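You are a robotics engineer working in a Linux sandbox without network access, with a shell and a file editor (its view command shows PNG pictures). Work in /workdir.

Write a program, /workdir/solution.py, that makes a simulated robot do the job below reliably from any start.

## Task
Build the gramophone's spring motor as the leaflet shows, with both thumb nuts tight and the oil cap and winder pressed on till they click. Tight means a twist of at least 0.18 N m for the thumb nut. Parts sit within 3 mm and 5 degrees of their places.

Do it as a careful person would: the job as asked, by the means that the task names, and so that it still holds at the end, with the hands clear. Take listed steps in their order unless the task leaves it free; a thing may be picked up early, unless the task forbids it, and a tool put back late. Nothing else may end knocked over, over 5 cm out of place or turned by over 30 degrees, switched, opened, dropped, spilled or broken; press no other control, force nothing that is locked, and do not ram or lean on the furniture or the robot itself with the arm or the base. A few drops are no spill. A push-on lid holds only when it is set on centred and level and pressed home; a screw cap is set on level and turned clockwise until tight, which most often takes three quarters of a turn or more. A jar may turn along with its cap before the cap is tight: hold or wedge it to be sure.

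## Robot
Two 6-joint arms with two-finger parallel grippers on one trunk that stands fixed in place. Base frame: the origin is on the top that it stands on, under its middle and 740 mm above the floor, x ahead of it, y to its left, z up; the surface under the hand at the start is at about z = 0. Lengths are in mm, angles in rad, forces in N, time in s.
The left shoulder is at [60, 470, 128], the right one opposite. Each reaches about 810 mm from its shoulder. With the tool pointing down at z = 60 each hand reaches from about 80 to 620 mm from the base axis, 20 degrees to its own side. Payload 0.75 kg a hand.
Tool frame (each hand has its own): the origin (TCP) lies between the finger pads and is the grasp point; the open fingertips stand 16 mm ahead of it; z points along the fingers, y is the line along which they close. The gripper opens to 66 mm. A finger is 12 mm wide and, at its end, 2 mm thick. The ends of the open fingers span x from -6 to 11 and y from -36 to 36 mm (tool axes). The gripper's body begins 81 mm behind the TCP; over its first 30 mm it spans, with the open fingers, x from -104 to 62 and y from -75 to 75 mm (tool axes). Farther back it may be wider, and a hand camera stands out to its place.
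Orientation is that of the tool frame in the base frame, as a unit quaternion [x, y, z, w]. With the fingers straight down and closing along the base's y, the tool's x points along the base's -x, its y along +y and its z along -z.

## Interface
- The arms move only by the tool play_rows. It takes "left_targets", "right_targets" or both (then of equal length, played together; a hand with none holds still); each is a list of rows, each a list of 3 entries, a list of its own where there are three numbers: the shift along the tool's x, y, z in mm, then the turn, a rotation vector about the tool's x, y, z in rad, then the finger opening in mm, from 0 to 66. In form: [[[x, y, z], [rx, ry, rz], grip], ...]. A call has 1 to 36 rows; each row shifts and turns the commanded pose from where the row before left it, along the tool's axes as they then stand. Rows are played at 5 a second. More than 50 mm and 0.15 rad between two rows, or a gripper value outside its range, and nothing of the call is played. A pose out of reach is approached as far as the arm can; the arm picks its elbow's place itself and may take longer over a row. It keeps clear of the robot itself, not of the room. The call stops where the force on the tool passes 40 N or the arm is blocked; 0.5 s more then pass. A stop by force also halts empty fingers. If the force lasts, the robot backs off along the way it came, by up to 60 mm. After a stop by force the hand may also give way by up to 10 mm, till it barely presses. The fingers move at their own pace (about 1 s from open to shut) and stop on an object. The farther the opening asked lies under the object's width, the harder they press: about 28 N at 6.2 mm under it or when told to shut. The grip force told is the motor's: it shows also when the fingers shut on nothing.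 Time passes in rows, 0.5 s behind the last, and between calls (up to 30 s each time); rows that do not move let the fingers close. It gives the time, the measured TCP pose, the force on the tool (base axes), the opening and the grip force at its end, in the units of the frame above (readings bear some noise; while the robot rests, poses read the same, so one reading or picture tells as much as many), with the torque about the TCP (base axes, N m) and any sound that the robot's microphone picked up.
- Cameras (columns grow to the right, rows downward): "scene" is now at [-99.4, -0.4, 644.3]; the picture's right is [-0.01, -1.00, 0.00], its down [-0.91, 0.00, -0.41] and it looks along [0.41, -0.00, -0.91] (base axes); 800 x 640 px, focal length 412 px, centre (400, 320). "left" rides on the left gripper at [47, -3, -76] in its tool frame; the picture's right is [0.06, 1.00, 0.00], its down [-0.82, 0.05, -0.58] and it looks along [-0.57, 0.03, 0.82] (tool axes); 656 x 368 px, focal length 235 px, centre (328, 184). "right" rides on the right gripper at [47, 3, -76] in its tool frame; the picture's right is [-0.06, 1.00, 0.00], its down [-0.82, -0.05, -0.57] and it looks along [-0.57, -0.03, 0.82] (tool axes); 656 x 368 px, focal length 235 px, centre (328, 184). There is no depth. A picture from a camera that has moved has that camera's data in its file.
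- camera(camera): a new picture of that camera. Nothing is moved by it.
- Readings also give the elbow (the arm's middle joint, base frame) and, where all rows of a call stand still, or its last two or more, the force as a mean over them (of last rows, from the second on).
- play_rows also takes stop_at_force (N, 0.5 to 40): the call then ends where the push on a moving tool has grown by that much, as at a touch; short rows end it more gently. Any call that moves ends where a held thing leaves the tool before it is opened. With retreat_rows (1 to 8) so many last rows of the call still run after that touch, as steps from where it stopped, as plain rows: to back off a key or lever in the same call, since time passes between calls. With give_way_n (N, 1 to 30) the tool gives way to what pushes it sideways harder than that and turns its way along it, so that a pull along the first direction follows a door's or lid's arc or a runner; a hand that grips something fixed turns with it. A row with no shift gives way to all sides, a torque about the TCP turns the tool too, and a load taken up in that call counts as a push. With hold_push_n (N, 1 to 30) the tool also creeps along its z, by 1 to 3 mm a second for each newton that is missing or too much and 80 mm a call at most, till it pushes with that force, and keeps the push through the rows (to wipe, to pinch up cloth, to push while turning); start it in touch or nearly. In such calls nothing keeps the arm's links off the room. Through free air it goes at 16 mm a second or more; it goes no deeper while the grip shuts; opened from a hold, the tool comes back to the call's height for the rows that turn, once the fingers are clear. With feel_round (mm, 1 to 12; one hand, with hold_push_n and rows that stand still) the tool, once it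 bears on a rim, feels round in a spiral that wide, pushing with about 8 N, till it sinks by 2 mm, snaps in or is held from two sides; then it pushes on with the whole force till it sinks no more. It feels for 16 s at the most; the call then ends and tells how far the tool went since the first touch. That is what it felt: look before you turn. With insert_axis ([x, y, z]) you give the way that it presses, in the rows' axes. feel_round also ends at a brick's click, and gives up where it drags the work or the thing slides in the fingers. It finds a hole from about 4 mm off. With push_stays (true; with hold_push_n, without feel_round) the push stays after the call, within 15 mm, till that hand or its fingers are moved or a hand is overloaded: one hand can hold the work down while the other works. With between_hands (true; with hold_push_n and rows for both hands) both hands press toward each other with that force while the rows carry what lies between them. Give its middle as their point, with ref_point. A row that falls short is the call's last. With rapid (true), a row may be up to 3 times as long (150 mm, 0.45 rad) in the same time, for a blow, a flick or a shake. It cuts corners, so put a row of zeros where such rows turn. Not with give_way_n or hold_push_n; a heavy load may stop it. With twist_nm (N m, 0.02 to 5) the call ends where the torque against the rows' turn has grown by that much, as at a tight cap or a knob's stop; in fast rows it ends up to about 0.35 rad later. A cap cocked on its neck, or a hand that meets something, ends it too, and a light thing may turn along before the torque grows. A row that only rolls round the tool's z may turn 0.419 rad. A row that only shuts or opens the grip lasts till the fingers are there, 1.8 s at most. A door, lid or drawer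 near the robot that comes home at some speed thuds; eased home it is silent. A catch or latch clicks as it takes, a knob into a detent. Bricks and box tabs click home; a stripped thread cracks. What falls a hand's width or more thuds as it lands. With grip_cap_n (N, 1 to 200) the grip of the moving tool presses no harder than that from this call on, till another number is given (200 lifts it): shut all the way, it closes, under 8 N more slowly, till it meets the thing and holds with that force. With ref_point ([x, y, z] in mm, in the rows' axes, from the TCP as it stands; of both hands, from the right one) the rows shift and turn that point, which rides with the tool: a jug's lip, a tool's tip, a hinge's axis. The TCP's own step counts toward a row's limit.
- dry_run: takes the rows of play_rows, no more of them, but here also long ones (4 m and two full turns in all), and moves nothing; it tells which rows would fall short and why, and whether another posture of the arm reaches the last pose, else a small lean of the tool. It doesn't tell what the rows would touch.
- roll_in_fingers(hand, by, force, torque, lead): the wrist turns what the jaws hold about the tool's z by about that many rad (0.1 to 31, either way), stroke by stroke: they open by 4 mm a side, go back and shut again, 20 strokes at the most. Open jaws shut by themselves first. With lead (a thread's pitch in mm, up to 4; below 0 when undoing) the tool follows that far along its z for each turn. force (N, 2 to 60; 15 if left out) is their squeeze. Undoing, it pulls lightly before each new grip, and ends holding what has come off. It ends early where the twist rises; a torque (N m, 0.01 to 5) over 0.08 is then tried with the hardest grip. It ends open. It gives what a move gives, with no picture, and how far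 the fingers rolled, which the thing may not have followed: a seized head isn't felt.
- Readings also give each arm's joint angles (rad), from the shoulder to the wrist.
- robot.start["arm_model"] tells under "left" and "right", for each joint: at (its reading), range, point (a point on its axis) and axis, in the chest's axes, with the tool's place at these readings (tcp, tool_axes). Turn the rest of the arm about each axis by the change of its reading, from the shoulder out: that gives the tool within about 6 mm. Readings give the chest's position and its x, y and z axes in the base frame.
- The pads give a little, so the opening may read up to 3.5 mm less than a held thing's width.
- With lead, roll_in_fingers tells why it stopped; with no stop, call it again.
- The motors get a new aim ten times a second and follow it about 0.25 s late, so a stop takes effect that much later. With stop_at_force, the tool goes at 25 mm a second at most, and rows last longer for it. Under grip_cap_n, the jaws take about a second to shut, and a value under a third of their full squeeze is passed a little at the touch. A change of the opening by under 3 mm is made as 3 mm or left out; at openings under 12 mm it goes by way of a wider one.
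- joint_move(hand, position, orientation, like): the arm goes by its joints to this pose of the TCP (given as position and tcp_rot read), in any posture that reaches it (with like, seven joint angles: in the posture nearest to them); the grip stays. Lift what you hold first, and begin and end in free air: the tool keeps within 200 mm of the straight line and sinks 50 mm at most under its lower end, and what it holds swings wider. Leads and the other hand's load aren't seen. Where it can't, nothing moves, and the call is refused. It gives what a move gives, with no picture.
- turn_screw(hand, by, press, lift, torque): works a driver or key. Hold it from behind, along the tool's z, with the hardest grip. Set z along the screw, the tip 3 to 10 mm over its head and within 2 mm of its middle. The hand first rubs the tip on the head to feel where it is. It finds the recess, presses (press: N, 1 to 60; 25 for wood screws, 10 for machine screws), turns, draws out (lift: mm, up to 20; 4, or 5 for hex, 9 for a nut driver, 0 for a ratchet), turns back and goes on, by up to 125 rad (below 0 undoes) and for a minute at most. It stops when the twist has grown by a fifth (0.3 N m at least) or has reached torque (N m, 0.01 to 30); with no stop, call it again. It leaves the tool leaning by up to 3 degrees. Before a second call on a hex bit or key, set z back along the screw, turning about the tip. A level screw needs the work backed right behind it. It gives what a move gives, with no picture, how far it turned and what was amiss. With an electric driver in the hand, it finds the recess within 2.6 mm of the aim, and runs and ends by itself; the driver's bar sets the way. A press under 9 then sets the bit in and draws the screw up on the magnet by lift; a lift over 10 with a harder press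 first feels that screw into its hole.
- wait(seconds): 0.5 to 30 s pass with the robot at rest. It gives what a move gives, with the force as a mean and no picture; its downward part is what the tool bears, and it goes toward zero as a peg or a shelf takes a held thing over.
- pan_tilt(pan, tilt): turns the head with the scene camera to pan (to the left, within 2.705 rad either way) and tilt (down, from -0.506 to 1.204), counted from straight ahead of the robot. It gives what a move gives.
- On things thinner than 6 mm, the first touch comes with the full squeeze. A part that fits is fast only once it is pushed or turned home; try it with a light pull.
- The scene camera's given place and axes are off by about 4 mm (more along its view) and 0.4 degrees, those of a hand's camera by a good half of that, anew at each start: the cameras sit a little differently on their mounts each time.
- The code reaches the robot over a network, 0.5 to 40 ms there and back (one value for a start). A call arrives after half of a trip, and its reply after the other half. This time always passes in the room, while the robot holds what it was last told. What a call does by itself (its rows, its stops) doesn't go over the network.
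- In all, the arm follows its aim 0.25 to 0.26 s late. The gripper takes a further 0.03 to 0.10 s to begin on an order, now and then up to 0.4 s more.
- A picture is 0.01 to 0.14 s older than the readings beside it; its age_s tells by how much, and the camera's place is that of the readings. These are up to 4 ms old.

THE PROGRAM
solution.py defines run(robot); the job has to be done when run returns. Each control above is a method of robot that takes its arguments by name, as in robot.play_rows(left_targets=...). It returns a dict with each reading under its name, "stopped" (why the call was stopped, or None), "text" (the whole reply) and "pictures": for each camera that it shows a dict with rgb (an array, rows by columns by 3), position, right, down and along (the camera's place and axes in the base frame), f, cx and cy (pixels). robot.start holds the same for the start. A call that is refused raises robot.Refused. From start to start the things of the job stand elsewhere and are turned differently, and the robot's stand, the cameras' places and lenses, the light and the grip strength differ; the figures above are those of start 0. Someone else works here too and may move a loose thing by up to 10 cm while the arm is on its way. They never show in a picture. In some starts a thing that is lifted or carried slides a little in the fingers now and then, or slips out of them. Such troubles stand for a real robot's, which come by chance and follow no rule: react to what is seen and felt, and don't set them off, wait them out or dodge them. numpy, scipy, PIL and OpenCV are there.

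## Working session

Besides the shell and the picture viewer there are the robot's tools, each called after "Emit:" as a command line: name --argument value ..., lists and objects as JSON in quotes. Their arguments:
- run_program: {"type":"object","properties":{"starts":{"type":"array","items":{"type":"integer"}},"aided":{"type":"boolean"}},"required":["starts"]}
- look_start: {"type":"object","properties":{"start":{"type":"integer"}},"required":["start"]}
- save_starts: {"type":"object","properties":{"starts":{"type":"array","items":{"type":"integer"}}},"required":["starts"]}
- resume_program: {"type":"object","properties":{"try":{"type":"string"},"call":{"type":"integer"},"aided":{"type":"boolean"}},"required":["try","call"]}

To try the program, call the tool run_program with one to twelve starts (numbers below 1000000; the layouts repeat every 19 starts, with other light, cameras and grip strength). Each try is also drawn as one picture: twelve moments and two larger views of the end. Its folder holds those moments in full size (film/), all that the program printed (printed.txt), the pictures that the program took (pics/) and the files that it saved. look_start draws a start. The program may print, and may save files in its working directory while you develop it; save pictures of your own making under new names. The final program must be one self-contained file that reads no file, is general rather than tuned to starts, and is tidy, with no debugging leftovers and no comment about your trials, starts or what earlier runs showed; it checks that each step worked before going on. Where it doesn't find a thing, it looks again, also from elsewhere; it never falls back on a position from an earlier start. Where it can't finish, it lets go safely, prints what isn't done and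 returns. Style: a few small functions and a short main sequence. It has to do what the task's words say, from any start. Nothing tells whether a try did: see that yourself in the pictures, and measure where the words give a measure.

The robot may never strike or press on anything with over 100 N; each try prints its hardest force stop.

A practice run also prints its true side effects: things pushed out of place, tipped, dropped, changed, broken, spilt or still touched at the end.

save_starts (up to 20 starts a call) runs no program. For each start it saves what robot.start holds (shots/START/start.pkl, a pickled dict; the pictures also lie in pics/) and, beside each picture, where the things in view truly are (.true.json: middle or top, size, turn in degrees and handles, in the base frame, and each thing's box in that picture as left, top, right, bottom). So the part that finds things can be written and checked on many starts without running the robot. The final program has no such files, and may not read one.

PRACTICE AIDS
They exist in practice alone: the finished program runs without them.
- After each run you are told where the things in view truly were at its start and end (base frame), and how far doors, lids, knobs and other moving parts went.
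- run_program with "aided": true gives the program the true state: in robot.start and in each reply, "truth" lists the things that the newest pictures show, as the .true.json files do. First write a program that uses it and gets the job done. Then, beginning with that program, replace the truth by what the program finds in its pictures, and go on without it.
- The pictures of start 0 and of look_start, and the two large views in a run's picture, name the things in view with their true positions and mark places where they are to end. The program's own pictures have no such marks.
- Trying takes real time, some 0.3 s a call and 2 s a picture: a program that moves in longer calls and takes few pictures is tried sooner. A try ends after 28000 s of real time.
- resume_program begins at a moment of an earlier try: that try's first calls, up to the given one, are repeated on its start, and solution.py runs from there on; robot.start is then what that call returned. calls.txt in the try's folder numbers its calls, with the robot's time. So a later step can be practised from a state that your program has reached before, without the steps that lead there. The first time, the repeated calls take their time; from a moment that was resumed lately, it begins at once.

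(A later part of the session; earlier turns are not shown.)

```bash
cd /workdir && cat job.py
```

```text
from room import *
from calib import *

# ---------------------------------------------------------------- planning moves

Step = namedtuple("Step", "name post seat")
STEPS = [Step("fibre wheel", 3, 18), Step("spring barrel", 1, 18), Step("ratchet", 1, 43), Step("brass wheel", 2, 18),
         Step("governor", 4, 18), Step("pillar", 0, 18), Step("pillar", 5, 18), Step("motor bridge", 3, 60),
         Step("rubber cushion", 0, 69), Step("rubber cushion", 5, 69), Step("thumb nut", 0, 78), Step("thumb nut", 5, 78),
         Step("winder", 1, 69), Step("turntable hub", 3, 69), Step("oil cap", 4, 69)]

# Where a standing part is taken from above, and a lying one from its side: height on the part, and opening there.
TOP_GRIPS = {"fibre wheel": (30, 15.8), "spring barrel": (19, 53.6), "ratchet": (7, 20.3), "brass wheel": (28, 43.8),
             "governor": (35, 16.6), "pillar": (32, 16.6), "motor bridge": (5, 27.6), "rubber cushion": (6, 16),
             "thumb nut": (6.5, 25), "turntable hub": (6, 28.6), "oil cap": (10, 14.8), "winder": (27, 4.2)}
SIDE_GRIPS = {"winder": (8, 18), "governor": (7, 12.2), "brass wheel": (10, 12.2), "fibre wheel": (8, 43.8), "pillar": (9, 16.6)}
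PAD = np.array([3.5, 0, 12])
PRESS_POINTS = {"winder": 33.5, "oil cap": 17}
LEAST_SCORES = {"rubber cushion": 0.52, "thumb nut": 0.48, "winder": 0.48, "turntable hub": 0.34, "oil cap": 0.36}
NUT_TORQUE, STROKE = 0.29, 5.6
BED_VIEWS = [(0, 60, 190, 0, 0), (-30, 50, 170, -0.7, 0), (0, 75, 150, -1.57, 0), (30, 60, 150, -2.4, 0),
             (0, 20, 135, -1.57, 0), (-20, 200, 100, -1.3, 0), (0, 170, 120, -1.57, 0.5)]
SEARCH_SPOTS = np.array([(x, side * y, 0.0) for x, y in ((300, 70), (110, 70), (300, 270), (110, 270), (500, 330))
                         for side in (1, -1)])
MEETING_PLACES = np.array([(230, 110, 220), (230, 170, 250), (290, 210, 260), (200, 200, 280)])
TRAVEL_HEIGHT = 160
REACH = 555


class NoRoom(Setback):
    """A thing is hemmed in."""


def endwise(hold):
    """Whether the fingers close along the axis of a part that has this pose in the hand."""
    return abs(hold[1, 2]) > 0.8


def grip_of(name, hold):
    """The height on a part at which the fingers take it, and their opening there."""
    if endwise(hold):
        return HEIGHTS[name] / 2, HEIGHTS[name] - 0.5
    height = apply(inv(hold), PAD)[2]
    return min(TOP_GRIPS[name], SIDE_GRIPS.get(name, TOP_GRIPS[name]), key=lambda grip: abs(grip[0] - height))


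def opening_for(name, hold):
    return min(66, grip_of(name, hold)[1] + (26 if name == "rubber cushion" else 23))


def fit_to_mount(hold):
    return hold[2, 2] < -0.99


def fit_to_hand_over(name, hold):
    return grip_of(name, hold) == SIDE_GRIPS.get(name)


def panel(x0, x1, half_y, z0, z1):
    xz = np.linspace([x0, z0], [x1, z1], int(abs(x1 - x0) / 12) + 2)
    return [[x, y, z] for x, z in xz for y in np.linspace(-half_y, half_y, int(half_y / 6) + 2)]


# The gripper's rail, the housing on one side of it, the camera on the other, and the wrist.
HAND_BODY = np.vstack([panel(-42, 34, 75, -77, -77), panel(-42, 34, 75, -115, -115), panel(-80, -42, 27, -77, -77),
                       panel(-106, -80, 27, -95, -77), panel(-106, -42, 27, -140, -140), panel(34, 62, 14, -66, -66),
                       ring(40, -150), ring(50, -240)])


def hand_points(opening):
    """Points on the outside of the gripper, in the tool frame."""
    fingers = [[x, side * (opening / 2 + y), 16 - back] for back in range(0, 90, 6) for side in (1, -1)
               for x in np.linspace(-1 - 0.37 * back, min(9 + 0.2 * back, 22), 3) for y in (0, min(2.5 + 0.45 * back, 28))]
    return np.vstack([fingers, HAND_BODY])


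def skin(name):
    """Points all over the outside of a part."""
    points = CLOUDS[name]
    return np.vstack([points * [s, 1, 1] for s in np.linspace(0, 1, 12 if name == "motor bridge" else 2)])


def clearance(maps, points):
    """By how many of the growing margins the points stay clear of everything."""
    at = cells(points)
    return sum(bool((points[:, 2] > heights[at]).all()) for heights in maps)


def within_reach(arm, tool):
    return norm((apply(tool, -200 * Z) - arm.shoulder)[:2]) < REACH


def ways_to_take(name, T):
    """Height on the part, the hand's yaw and lean, and how far that is from the plainest way, for a part at pose T."""
    if upright(T):
        yaws = heading(T[:3, 0]) + np.arange(0, 6.2, np.pi if name in ("winder", "motor bridge") else np.pi / 12)
        return [(TOP_GRIPS[name][0], yaw, lean, 2 * abs(lean) + 2 * bool(lean))
                for yaw in yaws for lean in (0, 0.25, -0.25, 0.5, -0.5)]
    if not has_heading(name, T):
        return [(SIDE_GRIPS[name][0], yaw, -lean, 1 - lean) for yaw in np.arange(0, 6.2, np.pi / 12) for lean in (0.95, 0.87, 0.78)]
    axis, slope = T[:3, 2], np.arcsin(T[2, 2])
    ways = [(SIDE_GRIPS[name][0], heading(way * axis) + skew, way * (slope + lean), 4 * abs(skew) + abs(lean - 0.2) - way)
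            for way in (1, -1) for skew in (0, -0.15, 0.15, -0.3, 0.3) for lean in (0, 0.15, 0.3, 0.5)]
    if abs(slope) < 0.1:  # by its other end, or by both, a hemmed-in part can at least be moved into the open
        ways += [(height, heading(axis) + turn + flip, lean, 12 + abs(lean)) for flip in (0, np.pi) for lean in (0, 0.3, -0.3)
                 for height, turn in ((TOP_GRIPS[name][0], 0), (HEIGHTS[name] / 2, np.pi / 2))]
    return ways


def grasps(name, T):
    """Tool poses that take a part at pose T, each with how far it is from the plainest grasp."""
    pad = PAD * [0.4, 1, 1] if name == "thumb nut" else PAD
    for height, yaw, lean, cost in ways_to_take(name, T):
        yield hand_down(apply(T, Z * height), yaw) @ pose(turn=-Y * lean) @ pose(-pad), cost


class Bench:
    """The robot's two arms and what is known of the table before them."""

    def __init__(self, robot):
        self.robot = robot
        self.arms = [Arm(robot, side) for side in ("left", "right")]
        self.fixed = np.zeros(GRID.shape[:2], np.float32)
        self.levels, self.feet = self.fixed, robot_feet(self.arms)
        self.bed, self.leaflet, self.scene_camera = None, None, None
        self.mounted, self.loose, self.unknown = [], [], []
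        self.close_ups, self.glimpses, self.shifted = [], [], []

    def other(self, arm):
        return self.arms[arm is self.arms[0]]

    def snapped(self):
        return any("snap" in arm.sounds for arm in self.arms)

    def obstacles(self, without=None, points=np.zeros((0, 3))):
        """Maps of the height of everything on the table, grown by ever wider margins."""
        things = self.mounted + [thing for thing in self.loose + self.unknown if thing is not without]
        solids = [apply(thing.pose, piece) for thing in things for _, piece in SHAPES[thing.name]]
        heights = height_map(solids + ([] if self.bed is None else bed_solids(self.bed)))
        np.maximum.at(heights, cells(points), points[:, 2])
        heights = np.max([heights, self.fixed, self.levels + 6 * (self.levels == BOARD_TOP)], 0)
        return [cv2.dilate(heights - 5 * (heights == 0), disc(radius)) for radius in (1, 2, 3, 5)]

    def route(self, arm, goals, maps):
        """A path through free air to the first goal and straight on through the others; None if there is none."""
        last = arm.solve(goals[-1])
        tail = None if last is None else arm.straight(last, goals[-2::-1] if len(goals) > 1 else [])
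        if tail is None or not all(arm.elbow_fits(q) for q in tail):
            return None
        start, points = arm.q + arm.zero, hand_points(arm.opening)
        if arm.held:
            points = np.vstack([points, apply(arm.hold, skin(arm.held))])
        halfway = (start + tail[-1]) / 2
        hubs = [arm.solve(hand_down([230, arm.sign * y, z], 0)) for y, z in ((200, 190), (230, 250), (330, 230))]
        detours = [[halfway - [0, lift, 0, 0, 0, 0]] for lift in (0, 0.08)] + [[np.r_[q[:5], halfway[5]]] for q in hubs]
        for detour in detours:
            stations = [start, *detour, tail[-1]]
            path = [start] + [q for a, b in zip(stations, stations[1:]) for q in arm.sweep(a, b)[1:]]
            clear = all(clearance(maps[-1:], apply(arm.chain(q)[0], points) - 8 * Z)
                        and (arm.elbow_fits(q) or not arm.elbow_fits(start)) for q in path[2:-2])
            if clear and arm.allows(path + tail[-2::-1]):
                return path
        return None

    def approach(self, arm, tool):
        """The pose at travelling height from which the tool comes down to a pose."""
        high = at_height(tool, max(tool[2, 3], TRAVEL_HEIGHT))
        outward = (apply(high, -200 * Z) - arm.shoulder) * [1, 1, 0]
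        nearest = 300 - arm.elbow_room / max(0.1, -arm.sign * unit(outward)[1])
        return moved(high, unit(outward) * np.clip(norm(outward), nearest, 540) - outward)

    def go(self, arm, *goals, maps=None):
        """Travels to the first goal if the arm can also go on from there through the others."""
        high = self.approach(arm, goals[0])
        path = self.route(arm, [high, *goals], maps or self.obstacles())
        if path is None:
            return False
        arm.follow(path)
        arm.sync(arm.aim)
        arm.move(goals[0])
        return True

    def rise(self, arm, back=0):
        clear = moved(arm.pose, -arm.pose[:3, 2] * back) if not arm.held else moved(arm.pose, Z * back)
        arm.move(clear, step=15)
        arm.move(self.approach(arm, clear))

    def park(self, arm):
        goal = hand_down([270, arm.sign * 440, 190], 0)
        if norm(gap(arm.pose, goal)[:3]) > 25 and not self.go(arm, goal):
            raise Setback("no way to the arm's resting place")

    def overview(self):
        """The scene camera's picture with both arms out of the way."""
        for arm in self.arms:
            self.park(arm)
        reply = self.robot.camera(camera="scene")
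        self.truth = reply.get("truth")  #dev
        picture = reply["pictures"]["scene"]
        view = View(picture, camera_pose(picture) if self.scene_camera is None else self.scene_camera)
        view.maps = evidence(view)
        self.leaflet = find_leaflet(view)[1]
        self.fixed = fixtures(self.feet, self.leaflet)
        return view

    def missing(self):
        """The small parts that are still to be mounted."""
        return [step.name for step in STEPS[len(self.mounted):] if step.name in SMALL_PARTS]

    def solids(self):
        """The large things and the mounted parts, which aren't to be mistaken for loose ones."""
        rests = [apply(thing.pose, block("wood", 108, 25, -thing.pose[2, 3], 9)[1])
                 for thing in self.loose if thing.name == "motor bridge"]
        mounted = [apply(thing.pose, CLOUDS[thing.name]) for thing in self.mounted]
        return self.feet + [apply(self.leaflet, LEAFLET)] + bed_solids(self.bed) + rests + mounted

    def fit_bed(self, view, spread, start=None):
        """The bed's pose by its edges, and the share of them found."""
        free = view.free.copy()
        for thing in self.mounted:
            view.hide(silhouette(view, apply(thing.pose, CLOUDS[thing.name]))[:, 0])
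        bed, _, found = fit(view, self.bed if start is None else start, bed_outline, spread)
        view.free = free
        return bed, found

    def follow_bed(self, view):
        """Keeps up with the bed if it has been shifted."""
        level = [10, 10, 0.01, 1e-4, 1e-4, 0.1]
        bed, found = self.fit_bed(view, level)
        if found < 0.6:
            bed, found = self.fit_bed(view, level, find_bed(view)[1])
        if found > 0.6 and norm(twist_of(inv(bed) @ self.bed) * [1, 1, 0, 0, 0, 100]) > 3:
            note('BED MOVED', gap(self.bed, bed), found)  #dev
            self.mounted = [thing._replace(pose=bed @ inv(self.bed) @ thing.pose) for thing in self.mounted]
            self.bed = bed

    def spot_parts(self, view):
        return sightings(view, self.fixed, self.levels, self.solids(), sorted(set(self.missing())))

    def survey(self):
        """Takes stock of the loose parts. What a hand's camera has seen of a spot counts before the scene camera's view."""
        view = self.overview()
        self.follow_bed(view)
        self.levels = ledges(view, self.fixed, self.bed)
        mounted = [thing.name for thing in self.mounted]
        self.loose = [] if "motor bridge" in mounted else find_bridge(view, self.fixed, self.levels) or self.glimpses
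        found = self.spot_parts(view)
        parts, self.unknown = share_out(self.close_ups + found, self.missing())
        self.loose += parts
        if self.truth:  #dev
            off = self.feet[0].mean(0) * [1, 1, 0]  #dev
            err = lambda t: min([norm((middle(i.name, i.pose) - t['centre'] - off)[:2]) for i in self.loose + self.mounted if i.name == t['name']] + [999])  #dev
            note('survey', len(found), [(t['name'], t['centre'], t['tilt'], int(err(t))) for t in self.truth if t['name'] in TOP_GRIPS and err(t) > 15], [(t.name, t.pose[:2, 3].round()) for t in self.unknown])  #dev

    def parallax(self, a, b):
        """How far apart two things appear to the scene camera, in mm."""
        a, b = middle(a.name, a.pose), middle(b.name, b.pose)
        return norm(np.cross(b - a, unit(a - self.scene_camera[:3, 3])))

    def seen_close(self, thing):
        return any(distance(ranked[0], thing) < 16 for ranked in self.close_ups)

    def forget(self, thing):
        self.loose, self.glimpses = [other for other in self.loose if other is not thing], []
        self.close_ups = [ranked for ranked in self.close_ups if distance(ranked[0], thing) > 16]

    def rule_out(self, thing):
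        """Notes that there is no part where one seemed to be."""
        self.forget(thing)
        self.close_ups.insert(0, [Thing(name, thing.pose, 0) for name in SMALL_PARTS])

    def seat(self, step, yaw, z):
        """The pose of a step's part on its post, with its underside at height z."""
        return self.bed @ pose([0, 0 if step.name == "motor bridge" else POSTS[step.post, 1], z], Z * yaw)

    def arms_for(self, step):
        return [arm for arm in self.arms if within_reach(arm, hand_down(self.seat(step, 0, 0)[:3, 3], 0))]


# ---------------------------------------------------------------- taking and setting down

def room_for(thing, tool, maps):
    points = hand_points(opening_for(thing.name, inv(tool) @ thing.pose))
    return clearance(maps, np.vstack([apply(tool, points - Z * back) for back in (0, 35, 70)]))


def ranked_grasps(thing, arms, takers, maps, failed=()):
    """The grasps that clear everything, the best first: roomy, plain, in sight, and by an arm that suits the step."""
    ranked = []
    for tool, cost in grasps(thing.name, thing.pose):
        room = room_for(thing, tool, maps)
        for arm in arms if room else ():
            q = arm.solve(tool @ pose(-Z * 70)) if within_reach(arm, tool) else None
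            if q is not None and arm.elbow_fits(q):
                sight_line = np.linspace(middle(thing.name, thing.pose), apply(tool, arm.mount[:3, 3]), 25)[3:]
< truncated lines 296-537 >
...rn moved(post, Z * z) @ inv(arm.hold)


def height_of(arm):
    return (arm.pose @ arm.hold)[2, 3]


def go_over(bench, arm, step):
    """Brings the hand over a step's post, fingers across the row. Gives the pose of the post's foot."""
    yaws = [np.pi / 2] if step.name == "motor bridge" else [np.pi / 2, -np.pi / 2]
    for post in sorted((bench.seat(step, yaw, 0) for yaw in yaws), key=lambda post: -arm.sign * over(arm, post, 0)[1, 0]):
        if bench.go(arm, over(arm, post, POSTS[step.post, 2] + 14), over(arm, post, step.seat)):
            return post
    raise Setback("there is no way to the post")


def sight_post(bench, view, step, post):
    """The pose of a post's foot as a hand's camera has it."""
    bed, found = bench.fit_bed(view, [4, 4, 3, 0.01, 0.01, 0.02])
    shift = apply(bed, POSTS[step.post]) - apply(bench.bed, POSTS[step.post])
    note('bed', found, shift, np.degrees(gap(bench.bed, bed)[5]))  #dev
    if found < 0.5:
        raise Setback("the motor bed isn't where it was seen")
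    return moved(post, shift * [1, 1, 0], Z * gap(bench.bed, bed)[5])


def line_up(bench, arm, step):
    """Carries the held part over its post and sights both. Gives the poses of the post's foot and of the part in the hand."""
    post = go_over(bench, arm, step)
    check_hold(arm)
    view = arm.look()
    score, T = relocate(view, step.name, arm.pose @ arm.hold, 8)
    note('in hand', score, twist_of(inv(arm.pose) @ T @ inv(arm.hold)) * [1, 1, 1, 57, 57, 57], true_hold(arm))  #dev
    seen = inv(arm.pose) @ T if score > (0.3 if step.name == "motor bridge" else 0.4) else arm.hold
    # A small part's slide along the fingers looks the same as one across them, so it is met halfway.
    arm.hold = seen if step.name == "motor bridge" else moved(arm.hold, X * gap(arm.hold, seen)[0] / 2)
    view.hide(silhouette(view, apply(T, CLOUDS[step.name]))[:, 0])
    return sight_post(bench, view, step, post), seen


def revisit(bench, arm, step):
    """Brings an empty hand back over a step's post. Gives the pose of the post's foot."""
    arm.hold = inv(hand_down(Z * TOP_GRIPS[step.name][0], 0) @ pose(-PAD))
    arm.grip = opening_for(step.name, arm.hold)
    post = go_over(bench, arm, step)
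    return sight_post(bench, arm.look(), step, post)


def on_axis(arm, post):
    return norm(gap(post, arm.pose @ arm.hold)[:2]) < 7


def feel_way(arm, post):
    """Has a part that is held up on its post feel round for the way down."""
    arm.push(4, 0.4, feel_round=5)
    arm.sync()
    check_hold(arm)
    if not on_axis(arm, post):
        raise Setback(f"the {arm.held} slid off its post")


def check_in_hand(arm, seen):
    """Checks that the held part hasn't been pushed aside or tipped in the fingers since it was seen there."""
    score, T = relocate(arm.look(), arm.held, arm.pose @ arm.hold, 8)
    note('on axis', arm.held, score, (inv(arm.pose) @ T - seen)[:2, 3], true_hold(arm))  #dev
    if score > 0.45 and norm(gap(seen, inv(arm.pose) @ T)[:2]) > (1.3 if arm.held == "rubber cushion" else 3.5):
        arm.hold = moved(arm.hold, X * gap(arm.hold, inv(arm.pose) @ T)[0])
        raise Setback(f"the {arm.held} was pushed aside by its post")


def thread(arm, post, top):
    """Gets the post's tip into the held part's hole."""
    depth = 3 if arm.held == "thumb nut" else 6
    for _ in range(2):
        arm.move(over(arm, post, top + 4), step=5)
        arm.settle(over(arm, post, top + 4), arm.hold[:3, 3])
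        where('near', arm, post)  #dev
        arm.sink(height_of(arm) - top + 9)
        where('sunk', arm, post)  #dev
        if height_of(arm) > top - max(depth, 5):
            feel_way(arm, post)
            where('felt', arm, post)  #dev
        if height_of(arm) < top - depth:
            return
    raise Setback(f"the {arm.held} doesn't go onto its post")


def lower(arm, post, seat):
    """Lowers the held part along its post in stages, feeling for the way where it is held up."""
    for _ in range(6):
        goal = max(height_of(arm) - 25, seat - 3)
        arm.move(over(arm, post, goal), step=8)
        where('lowered', arm, post)  #dev
        if height_of(arm) > goal + 7:
            arm.sync()
            feel_way(arm, post)
        elif goal < seat:
            break
    arm.sync()


def press(bench, arm, forces):
    """Presses down harder and harder until something snaps."""
    for force in forces:
        if not bench.snapped():
            arm.push(force, 2.4)
    arm.sync()


def put_on(bench, arm, step):
    """Puts the held part on its post and lets go of it. Gives the pose of the post's foot."""
    post, seen = line_up(bench, arm, step)
    thread(arm, post, POSTS[step.post, 2])
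    check_in_hand(arm, seen)
    try:
        if step.name != "thumb nut":
            lower(arm, post, step.seat)
        if step.name in PRESS_POINTS:
            press(bench, arm, (14, 22, 30))
    except Setback:
        if on_axis(arm, post):
            let_go(bench, arm)
        raise
    let_go(bench, arm)
    return post


def on_post(arm, step, post):
    """Whether the hand's camera shows a step's part on its post."""
    seat = moved(post, Z * step.seat)
    view = arm.look()
    score, T = refine(view, step.name, match(view, step.name, seat, 5)[1])
    note('mounted', step.name, score, gap(seat, T)[:2], [(t['centre'], t['tilt']) for t in PICS[-1]['truth'] or [] if t['name'] == step.name and norm(t['centre'] - seat[:3, 3]) < 60])  #dev
    return score > LEAST_SCORES.get(step.name, 0.22)


def regrip(arm, post, height, force):
    """Winds the open hand back and takes the nut anew, with the wrist's axis on the post and the fingertips at a height."""
    width = TOP_GRIPS["thumb nut"][1]
    arm.set_grip(width + 10)
    arm.roll(arm.sign * arm.aim[5] - STROKE / 2)
    tool = hand_down(apply(post, Z * (height + 16)), yaw_of(arm.pose))
    if arm.pose[2, 3] > tool[2, 3] + 10:
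        arm.move(moved(tool, Z * 22))
        arm.settle(moved(tool, Z * 22), PAD * Z, lateral=1.5, vertical=4)
        arm.move(tool, step=8)
    arm.settle(tool, PAD * Z, lateral=0.8, vertical=2)
    arm.set_grip(0, force)
    if abs(arm.opening - width) > 2.5:
        raise Setback("the fingers didn't get the thumb nut")


def tighten(arm, post, seat):
    """Runs a nut down its thread with a light grip, then draws it tight in small steps with a firm one."""
    torques = [0]
    for stroke in range(14):
        regrip(arm, post, seat + max(3, 5 - stroke), 12)
        if not arm.roll(STROKE, twist_nm=0.08):
            note('   free', arm.torque)  #dev
            continue
        regrip(arm, post, seat + 3, 200)
        width = arm.opening
        for _ in range(10):
            arm.roll(0.09)
            torques.append(arm.torque)
            if np.mean(sorted(torques)[-2:]) > NUT_TORQUE:
                note('   twist', stroke, torques, arm.opening, gap(post, arm.pose)[:3])  #dev
                return
            if arm.opening < width - 0.7:  # the fingers are rolling off the nut
                break
    raise Setback("it doesn't get tight")


def press_with_tips(bench, arm, step, post):
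    """Presses a part home with the tips of the shut fingers."""
    tip = hand_down(apply(post, Z * (step.seat + PRESS_POINTS[step.name])), yaw_of(arm.pose)) @ pose([-4, 0, -16])
    arm.set_grip(0)
    arm.move(moved(tip, Z * 14), step=10)
    arm.settle(moved(tip, Z * 8), PAD)
    press(bench, arm, (5, 20, 32))
    if not bench.snapped():
        raise Setback("it doesn't click")


def make_fast(bench, arm, step, post):
    """Tightens a nut, or presses on what hasn't clicked yet."""
    if step.name == "thumb nut":
        tighten(arm, post, step.seat)
        let_go(bench, arm)
    elif step.name in PRESS_POINTS and not bench.snapped():
        press_with_tips(bench, arm, step, post)
        bench.rise(arm, 30)


# ---------------------------------------------------------------- the job

def calibrate(bench):
    """Calibrates both arms and their cameras by looking at the bed from many sides."""
    calibration = Calibration(bench.arms, bench.bed)
    for arm in bench.arms:
        nearer = 0.6 * max(0, -arm.sign * bench.bed[1, 3])
        for x, y, z, yaw, pitch in BED_VIEWS:
            place = bench.bed[:3, 3] + [x, arm.sign * (y + nearer), z]
            if bench.go(arm, hand_down(place, arm.sign * yaw) @ pose(turn=-Y * pitch)):
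                calibration.add(arm)
                bench.rise(arm)
        bench.park(arm)
    calibration.polish()
    calibration.polish()
    note('calib', [calibration.count(a) for a in bench.arms], np.std(calibration.misses(calibration.x)), twist_of(calibration.bed) * [1, 1, 1, 57, 57, 57])  #dev
    if min(calibration.count(arm) for arm in bench.arms) < 4:
        raise Setback("the hands' cameras can't make out the motor bed")
    return calibration.bed


def prepare(bench):
    """Finds the bed, and calibrates both arms and all three cameras by it."""
    for arm in bench.arms:
        arm.sync()
        bench.park(arm)
        arm.find_fingers()
    view = bench.overview()
    view.camera = true_camera(view, bench.arms)
    for arm in bench.arms:
        arm.elbow_room = table_edge(view, arm.sign) - abs(arm.shoulder[1]) - 55
    bench.bed = find_bed(view)[1]
    seen, _ = bench.fit_bed(view, [5, 5, 2, 0.002, 0.002, 0.01])
    bench.bed = calibrate(bench)
    correction = bench.bed @ inv(seen)
    bench.scene_camera, bench.feet = correction @ view.camera, [apply(correction, foot) for foot in bench.feet]
    note('scene', gap(seen, bench.bed) * [1, 1, 1, 57, 57, 57])  #dev


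def peer_at(bench, spot):
    """Has the nearer hand's camera take stock of the parts around a spot on the table."""
    for arm in sorted(bench.arms, key=lambda arm: norm(spot - arm.shoulder)):
        for yaw in heading(spot - arm.shoulder) + np.array([0, 0.8, -0.8, 1.6, -1.6]):
            tool = hand_down(spot + Z * 170, yaw) @ pose(turn=Y * 0.25)
            if bench.go(arm, moved(tool, pose(turn=Z * yaw)[:3, 0] * -40)):
                view = arm.look()
                view.maps = evidence(view)
                found = [ranked for ranked in bench.spot_parts(view) if ranked[0].score > 0.42]
                note('peer', spot, [(r[0].name, r[0].pose[:3, 3].round(), round(r[0].score, 2)) for r in found], [t['centre'] for t in PICS[-1]['truth'] or [] if t['name'] == STEPS[len(bench.mounted)].name])  #dev
                bench.close_ups = found + bench.close_ups
                bench.glimpses = [t for t in find_bridge(view, bench.fixed, bench.levels) if t.score > 0.45]
                bench.park(arm)
                return [thing.name for thing in [ranked[0] for ranked in found] + bench.glimpses]
    return []


def find(bench, step):
    """The loose part for a step; None if it is hidden. What the scene camera doesn't show, the hands' cameras search for."""
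    def candidates():
        bench.survey()
        return [thing for thing in bench.loose if thing.name == step.name and thing.score > 0.33]

    things = candidates()
    if not things:
        doubtful = [thing.pose[:3, 3] * [1, 1, 0] for thing in bench.unknown + bench.loose if 0.25 < thing.score < 0.5]
        any(step.name in peer_at(bench, spot) for spot in doubtful[:3] + list(SEARCH_SPOTS))
        things = candidates()
    return max(things, key=lambda t: t.pose[1, 3] * np.sign(POSTS[step.post, 1]) + 2000 * min(t.score, 0.5), default=None)


def move_away(bench, things):
    """Sets the first of the things that a hand can get at down elsewhere."""
    for thing in things:
        try:
            arm = pick_up(bench, thing, bench.arms, [])
        except NoRoom:
            continue
        bench.shifted.append(thing.name)
        return set_aside(bench, arm, bench.arms, avoid=thing.pose[:3, 3])
    bench.close_ups, bench.shifted = [], []
    raise Setback("it can't be seen or got at")


def fetch(bench, step, failed):
    """Gets a step's part into a hand that can mount it and gives that arm; None if this took it only a stage further."""
    thing, takers = find(bench, step), bench.arms_for(step)
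    others = [other for other in bench.loose if other is not thing and other.name in SMALL_PARTS and other.score > 0.33]
    if thing is None:
        others = [other for other in others if other.name not in bench.shifted]
        return move_away(bench, sorted(others, key=lambda other: -np.prod(np.ptp(CLOUDS[other.name], axis=0))))
    try:
        arm = pick_up(bench, thing, takers, failed)
    except NoRoom:
        note('NO ROOM', thing.name, thing.pose[:3, 3], thing.score)  #dev
        if thing.score < 0.5 and thing.name in SMALL_PARTS and not bench.seen_close(thing):
            bench.rule_out(thing)
            peer_at(bench, thing.pose[:3, 3] * [1, 1, 0])
            return None
        return move_away(bench, sorted((o for o in others if distance(o, thing) < 130), key=lambda o: distance(o, thing)))
    if fit_to_hand_over(arm.held, arm.hold):
        arm = hand_over(bench, arm, takers)
    if arm in takers and fit_to_mount(arm.hold):
        return arm
    return set_aside(bench, arm, takers)


def carry_out(bench, step):
    """Fetches a step's part, mounts it and makes it fast. After a setback it takes stock and goes on from there."""
    failed, mounter, trouble = [], None, None
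    for arm in bench.arms:
        arm.sounds = ""
    for _ in range(20):
        try:
            if trouble:
                empty_hands(bench)
            if mounter:
                bench.survey()
                post = revisit(bench, mounter, step)
            else:
                mounter = fetch(bench, step, failed)
                if not mounter:
                    continue
                post = put_on(bench, mounter, step)
            if not on_post(mounter, step, post):
                mounter = None
                raise Setback("it isn't on its post")
            make_fast(bench, mounter, step, post)
            bench.mounted.append(Thing(step.name, moved(post, Z * step.seat), 1))
            return
        except Setback as setback:
            note('SETBACK', setback)  #dev
            print(f"Setback with the {step.name}: {setback}")
            trouble = setback
    raise Setback(f"{step.name} on post {step.post + 1}: {trouble or 'it never got into the right hand'}")


def withdraw(bench):
    """Sets down whatever is still held and takes both hands clear."""
    try:
        empty_hands(bench)
    except (Setback, bench.robot.Refused) as trouble:
        print("The hands aren't at rest:", trouble)


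def run(robot):
    bench = Bench(robot)
    try:
        prepare(bench)
        for step in STEPS:
            carry_out(bench, step)
        print("The spring motor is built.")
    except (Setback, robot.Refused) as trouble:
        print("Stopped:", trouble)
        print("Not done:", ", ".join(f"{step.name} on post {step.post + 1}" for step in STEPS[len(bench.mounted):]))
    withdraw(bench)
```

```bash
cd /workdir && sed -n 288,545p job.py
```

```text
    """The grasps that clear everything, the best first: roomy, plain, in sight, and by an arm that suits the step."""
    ranked = []
    for tool, cost in grasps(thing.name, thing.pose):
        room = room_for(thing, tool, maps)
        for arm in arms if room else ():
            q = arm.solve(tool @ pose(-Z * 70)) if within_reach(arm, tool) else None
            if q is not None and arm.elbow_fits(q):
                sight_line = np.linspace(middle(thing.name, thing.pose), apply(tool, arm.mount[:3, 3]), 25)[3:]
                hidden = 3 - min(clearance(maps, sight_line), 3)
                wrong_arm = (arm in takers) != upright(thing.pose)
                tried = sum(norm(gap(tool, other)[3:]) < 0.6 for other in failed)
                faults = [4, 1.5, 0.5, 0][room - 1] + hidden + 2 * wrong_arm + 2 * tried + 0.3 * abs(q[5]) + abs(q[3])
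                ranked.append((cost + faults, arm, tool))
    return [(arm, tool) for _, arm, tool in sorted(ranked, key=lambda option: option[0])]


def reach_for(bench, thing, arms, takers, failed=(), others=np.zeros((0, 3))):
    """Brings the best placed hand to a little way off its grasp. Gives the arm and the grasp."""
    maps, everything = bench.obstacles(thing, others), bench.obstacles(None, others)
    for arm, tool in ranked_grasps(thing, arms, takers, maps, failed)[:60]:
        arm.grip = opening_for(thing.name, inv(tool) @ thing.pose)
        if bench.go(arm, tool @ pose(-Z * 70), tool, maps=everything):
            note('reach', thing.name, arm.side, thing.pose[:3, 3], 'yaw', np.degrees(yaw_of(tool)), 'lean', np.degrees(np.arccos(-tool[2, 2])), 'room', room_for(thing, tool, maps))  #dev
            return arm, tool
    raise NoRoom(f"neither hand can get at the {thing.name}")


def inspect(bench, arm, thing):
    """Makes sure by the hand's camera what a thing is and how it lies, and where its neighbours are."""
    view = arm.look()
    bench.forget(thing)
    for i, other in enumerate(bench.loose):
        if distance(other, thing) < 80:
            score, T = match(view, other.name, other.pose, 8)
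            bench.loose[i] = other._replace(pose=T) if score > 0.45 else other
    if thing.name in SMALL_PARTS:
        pixel, names = view.pixels(middle(thing.name, thing.pose)), sorted(set(bench.missing()))
        ranked = identify(view, pixel, 16, bench.levels, names, doubt=0.04)
        if ranked[0].score > 0.36:
            bench.close_ups.insert(0, ranked)
        else:
            bench.rule_out(thing)
    else:
        ways = [relocate(view, thing.name, turned(thing.name, thing.pose, a), 12) for a in (0, np.pi)]
        ranked = [Thing(thing.name, T, score) for score, T in sorted(ways, key=lambda way: -way[0])]
    seen = max((other for other in ranked if other.name == thing.name),
               key=lambda other: other.score - min(0.015 * bench.parallax(thing, other), 0.12))
    note('inspect', thing.name, gap(thing.pose, seen.pose) * [1, 1, 1, 57, 57, 57], [f"{t.name[:7]}{'' if upright(t.pose) else '~'}{t.pose[2, 3]:.0f}:{t.score:.2f}" for t in ranked[:4]])  #dev
    if seen.score < max(0.36, 0.85 * ranked[0].score):
        raise Setback(f"the {thing.name} isn't where it was seen")
    bench.loose.append(seen)
    return seen


def sight(arm, thing, reach):
    """The thing's pose as the hand's camera sees it now."""
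    view = arm.look()
    score, T = relocate(view, thing.name, thing.pose, reach)
    note('sight', score, gap(thing.pose, T)[[0, 1, 2, 5]] * [1, 1, 1, 57])  #dev
    if score < (0.13 if norm(gap(thing.pose, T)[:2]) < 3 else 0.27):
        raise Setback(f"the {thing.name} isn't where it was seen")
    return thing._replace(pose=T)


def following(tool, old, new):
    """The tool's pose moved along with the thing that it is to take."""
    if has_heading(old.name, old.pose):
        return new.pose @ inv(old.pose) @ tool
    return moved(tool, gap(old.pose, new.pose)[:3])


def feel_table(arm):
    """How much higher than reckoned the table lies under the fingertips."""
    arm.push(3, 1.6)
    height = apply(arm.pose, np.vstack(finger_points(arm.opening)))[:, 2].min()
    note('table at', height)  #dev
    arm.sync()
    return height


def close_on(arm, thing, tool):
    """From a little way off: homes in on the thing, shuts the fingers and checks the width that they hold."""
    arm.move(tool @ pose(-Z * 32), step=15)
    seen = sight(arm, thing, 8)
    tool, thing = following(tool, thing, seen), seen
    arm.settle(tool @ pose(-Z * 32), PAD, lateral=2, vertical=5)
    low = apply(tool, PAD)[2] < 9
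    arm.move(moved(tool, Z * 4 * low), step=10)
    if low:
        lift = feel_table(arm)
        if abs(lift) > 6:
            raise Setback(f"the fingers met something beside the {thing.name}")
        tool = moved(tool, Z * lift)
    soft = thing.name == "rubber cushion"
    for _ in range(4):
        arm.settle(tool, PAD, lateral=0.8 if soft else 1.0, vertical=1.2)
        seen = sight(arm, thing, 6)
        tool, thing = following(tool, thing, seen), seen
        if norm(gap(arm.pose, tool)[:2]) < (1.2 if soft else 2):
            break
    hold = inv(arm.pose) @ thing.pose
    height, width = grip_of(thing.name, hold)
    arm.set_grip(0, 18 if soft else 200)
    note('closed', arm.opening, arm.reply[arm.side + '_finger_force'], width, hold[:3, 3])  #dev
    if abs(arm.opening - width) > (4 if soft else 2):
        arm.set_grip(opening_for(thing.name, hold))
        raise Setback(f"the fingers didn't get the {thing.name}")
    arm.held, arm.hold, arm.width = thing.name, squared(hold, height, thing), arm.opening
    arm.rest = resting(thing.name, np.zeros(3), 0 if upright(thing.pose) else np.degrees(np.arccos(thing.pose[2, 2])), 0)


def squared(hold, height, thing):
    """A part's pose in the hand once the fingers have centred it and set its axis square to them."""
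    if endwise(hold):
        return moved(hold, -Y * apply(hold, Z * height)[1])
    axis, point = unit(hold[:3, 2] * [1, 0, 1]), apply(hold, Z * height) * [1, 0, 1]
    across = np.cross(Y, axis) if upright(thing.pose) else Y
    across = across * np.sign(across @ hold[:3, 0] or 1)
    T = pose(point - axis * height)
    T[:3, :3] = np.c_[across, np.cross(axis, across), axis]
    return T


def pick_up(bench, thing, takers, failed):
    """Takes a thing from the table, planning anew if it doesn't lie as it seemed to. Gives the arm that holds it."""
    for _ in range(4):
        arm, planned = reach_for(bench, thing, bench.arms, takers, failed)
        before, thing = thing, inspect(bench, arm, thing)
        tool = following(planned, before, thing)
        alike = thing.pose[:3, 2] @ before.pose[:3, 2] > 0.96 and norm(gap(tool, planned)[3:]) < 0.3
        if alike and room_for(thing, tool, bench.obstacles(thing)):
            bench.forget(thing)
            failed.append(tool)
            close_on(arm, thing, tool)
            failed.pop()
            bench.rise(arm, 40)
            check_hold(arm)
            return arm
        bench.rise(arm)
    raise Setback(f"the {thing.name} doesn't look the same from two sides")


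def holds(arm):
    return bool(arm.held and abs(arm.opening - arm.width) < 2.5)


def check_hold(arm):
    if not holds(arm):
        raise Setback(f"the {arm.held} slipped out of the fingers")


def let_go(bench, arm):
    arm.held = None
    arm.set_grip(arm.opening + 16)
    bench.rise(arm, 30)


def present(bench, giver):
    """Holds a part that was taken lying upright before the other hand."""
    for place in MEETING_PLACES * [1, -giver.sign, 1]:
        for skew in giver.sign * np.array([0.35, -0.35, 0, 0.7, -0.7]):
            tool = pose(place, Z * (heading(place - giver.shoulder) + skew - heading(giver.hold[2, :2]))) @ inv(giver.hold)
            if bench.go(giver, tool, tool @ pose(-Z * 60)):
                giver.settle(tool, lateral=5, vertical=5)
                giver.sync()
                return check_hold(giver)
    raise Setback("the hands can't meet")


def hand_over(bench, giver, takers):
    """Has the other hand take a part that was taken lying from above. Gives that hand's arm."""
    taker = bench.other(giver)
    bench.park(taker)
    present(bench, giver)
    fingers = np.vstack([hand_points(giver.opening) + shift for shift in (0, 2 * X, 3 * Z)])
    thing = Thing(giver.held, giver.pose @ giver.hold, 1)
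    _, tool = reach_for(bench, thing, [taker], takers, others=apply(giver.pose, fingers))
    giver.sync()
    check_hold(giver)
    note('giver', (giver.pose @ giver.hold)[:3, 3] - thing.pose[:3, 3])  #dev
    seen = sight(taker, thing._replace(pose=giver.pose @ giver.hold), 15)
    close_on(taker, seen, following(tool, thing, seen))
    giver.read(taker.reply); note('giver', (giver.pose @ giver.hold)[:3, 3] - thing.pose[:3, 3], true_hold(taker))  #dev
    giver.held = None
    giver.set_grip(giver.opening + 20)
    giver.move(giver.pose @ pose(-Z * 60), step=15)
    bench.park(giver)
    check_hold(taker)
    return taker


def resting_places(bench, arm, takers, avoid):
    """Poses in which the held part can be set down on the table for one of the takers, the best first."""
    maps, hand = bench.obstacles(), hand_points(min(66, arm.opening + 16))
    free = cv2.distanceTransform(np.uint8(maps[0] < 0), cv2.DIST_L2, 5) * CELL
    spots = [spot for spot in GRID[::5, ::5].reshape(-1, 3) if 100 < spot[0] < 350 and abs(spot[1]) < 300
             and norm(spot - avoid) > 80 and any(within_reach(taker, hand_down(spot, 0)) for taker in takers)]
    spots.sort(key=lambda spot: (norm(spot - bench.bed[:3, 3]) + abs(spot[1])) / 15 - min(free[cells(spot)], 45))
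    for spot in spots:
        for turn in (0, 0.5, -0.5, 1, -1, 1.3, -1.3, 1.57, -1.57, 1.9, -1.9, 2.3, -2.3):
            T = pose(spot, Z * (heading(spot - arm.shoulder) + turn - yaw_of(arm.rest @ inv(arm.hold)))) @ arm.rest
            tool = T @ inv(arm.hold)
            if within_reach(arm, tool) and clearance(maps, apply(T, skin(arm.held))) > 3 and clearance(maps, apply(tool, hand)) > 2:
                for _, later in ranked_grasps(Thing(arm.held, T, 1), takers, takers, maps)[:1]:
                    if fit_to_mount(inv(later) @ T) or fit_to_hand_over(arm.held, inv(later) @ T):
                        yield T


def set_aside(bench, arm, takers, avoid=np.zeros(3)):
    """Sets the held part down on the table, where one of the takers can get it."""
    for T in resting_places(bench, arm, takers, avoid):
        thing, tool = Thing(arm.held, T, 1), T @ inv(arm.hold)
        if bench.go(arm, moved(tool, Z * 25), tool):
            note('set aside', arm.held, T[:3, 3])  #dev
            check_hold(arm)
            arm.settle(moved(tool, Z * 12), lateral=4, vertical=4)
            arm.move(moved(tool, -Z * 5), step=4)
            note('   down', (arm.pose @ arm.hold)[:3, 3], arm.force)  #dev
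            arm.sync()
            bench.forget(thing)
            bench.loose.append(thing)
            return let_go(bench, arm)
    raise Setback(f"there is no room to set the {arm.held} down")


def empty_hands(bench):
    """Brings both hands up, with nothing left in them."""
    for arm in sorted(bench.arms, key=holds):
        arm.sync()
        if holds(arm):
            bench.rise(arm, 30)
            set_aside(bench, arm, bench.arms)
        else:
            arm.held = None
            arm.set_grip(max(arm.grip, arm.opening + 12))
            bench.rise(arm, 30 * (arm.pose[2, 3] < TRAVEL_HEIGHT - 10 or holds(bench.other(arm))))
        bench.park(arm)


# ---------------------------------------------------------------- mounting

def true_hold(arm):  #dev
    m = middle(arm.held, arm.pose @ arm.hold)  #dev
    ts = [t for t in PICS[-1]['truth'] or [] if t['name'] == arm.held]  #dev
    return min([(np.round(t['centre'] - m).tolist(), t['tilt']) for t in ts], key=lambda e: norm(e[0]), default=None)  #dev
def where(tag, arm, post):  #dev
    note(tag, gap(post, arm.pose @ arm.hold) * [1, 1, 1, 57, 57, 57], 'F', arm.force, arm.opening)  #dev
def over(arm, post, z):
    """The tool's pose that has the held part on the axis of a post, with its underside at height z."""
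    return moved(post, Z * z) @ inv(arm.hold)


def height_of(arm):
    return (arm.pose @ arm.hold)[2, 3]


def go_over(bench, arm, step):
    """Brings the hand over a step's post, fingers across the row. Gives the pose of the post's foot."""
```

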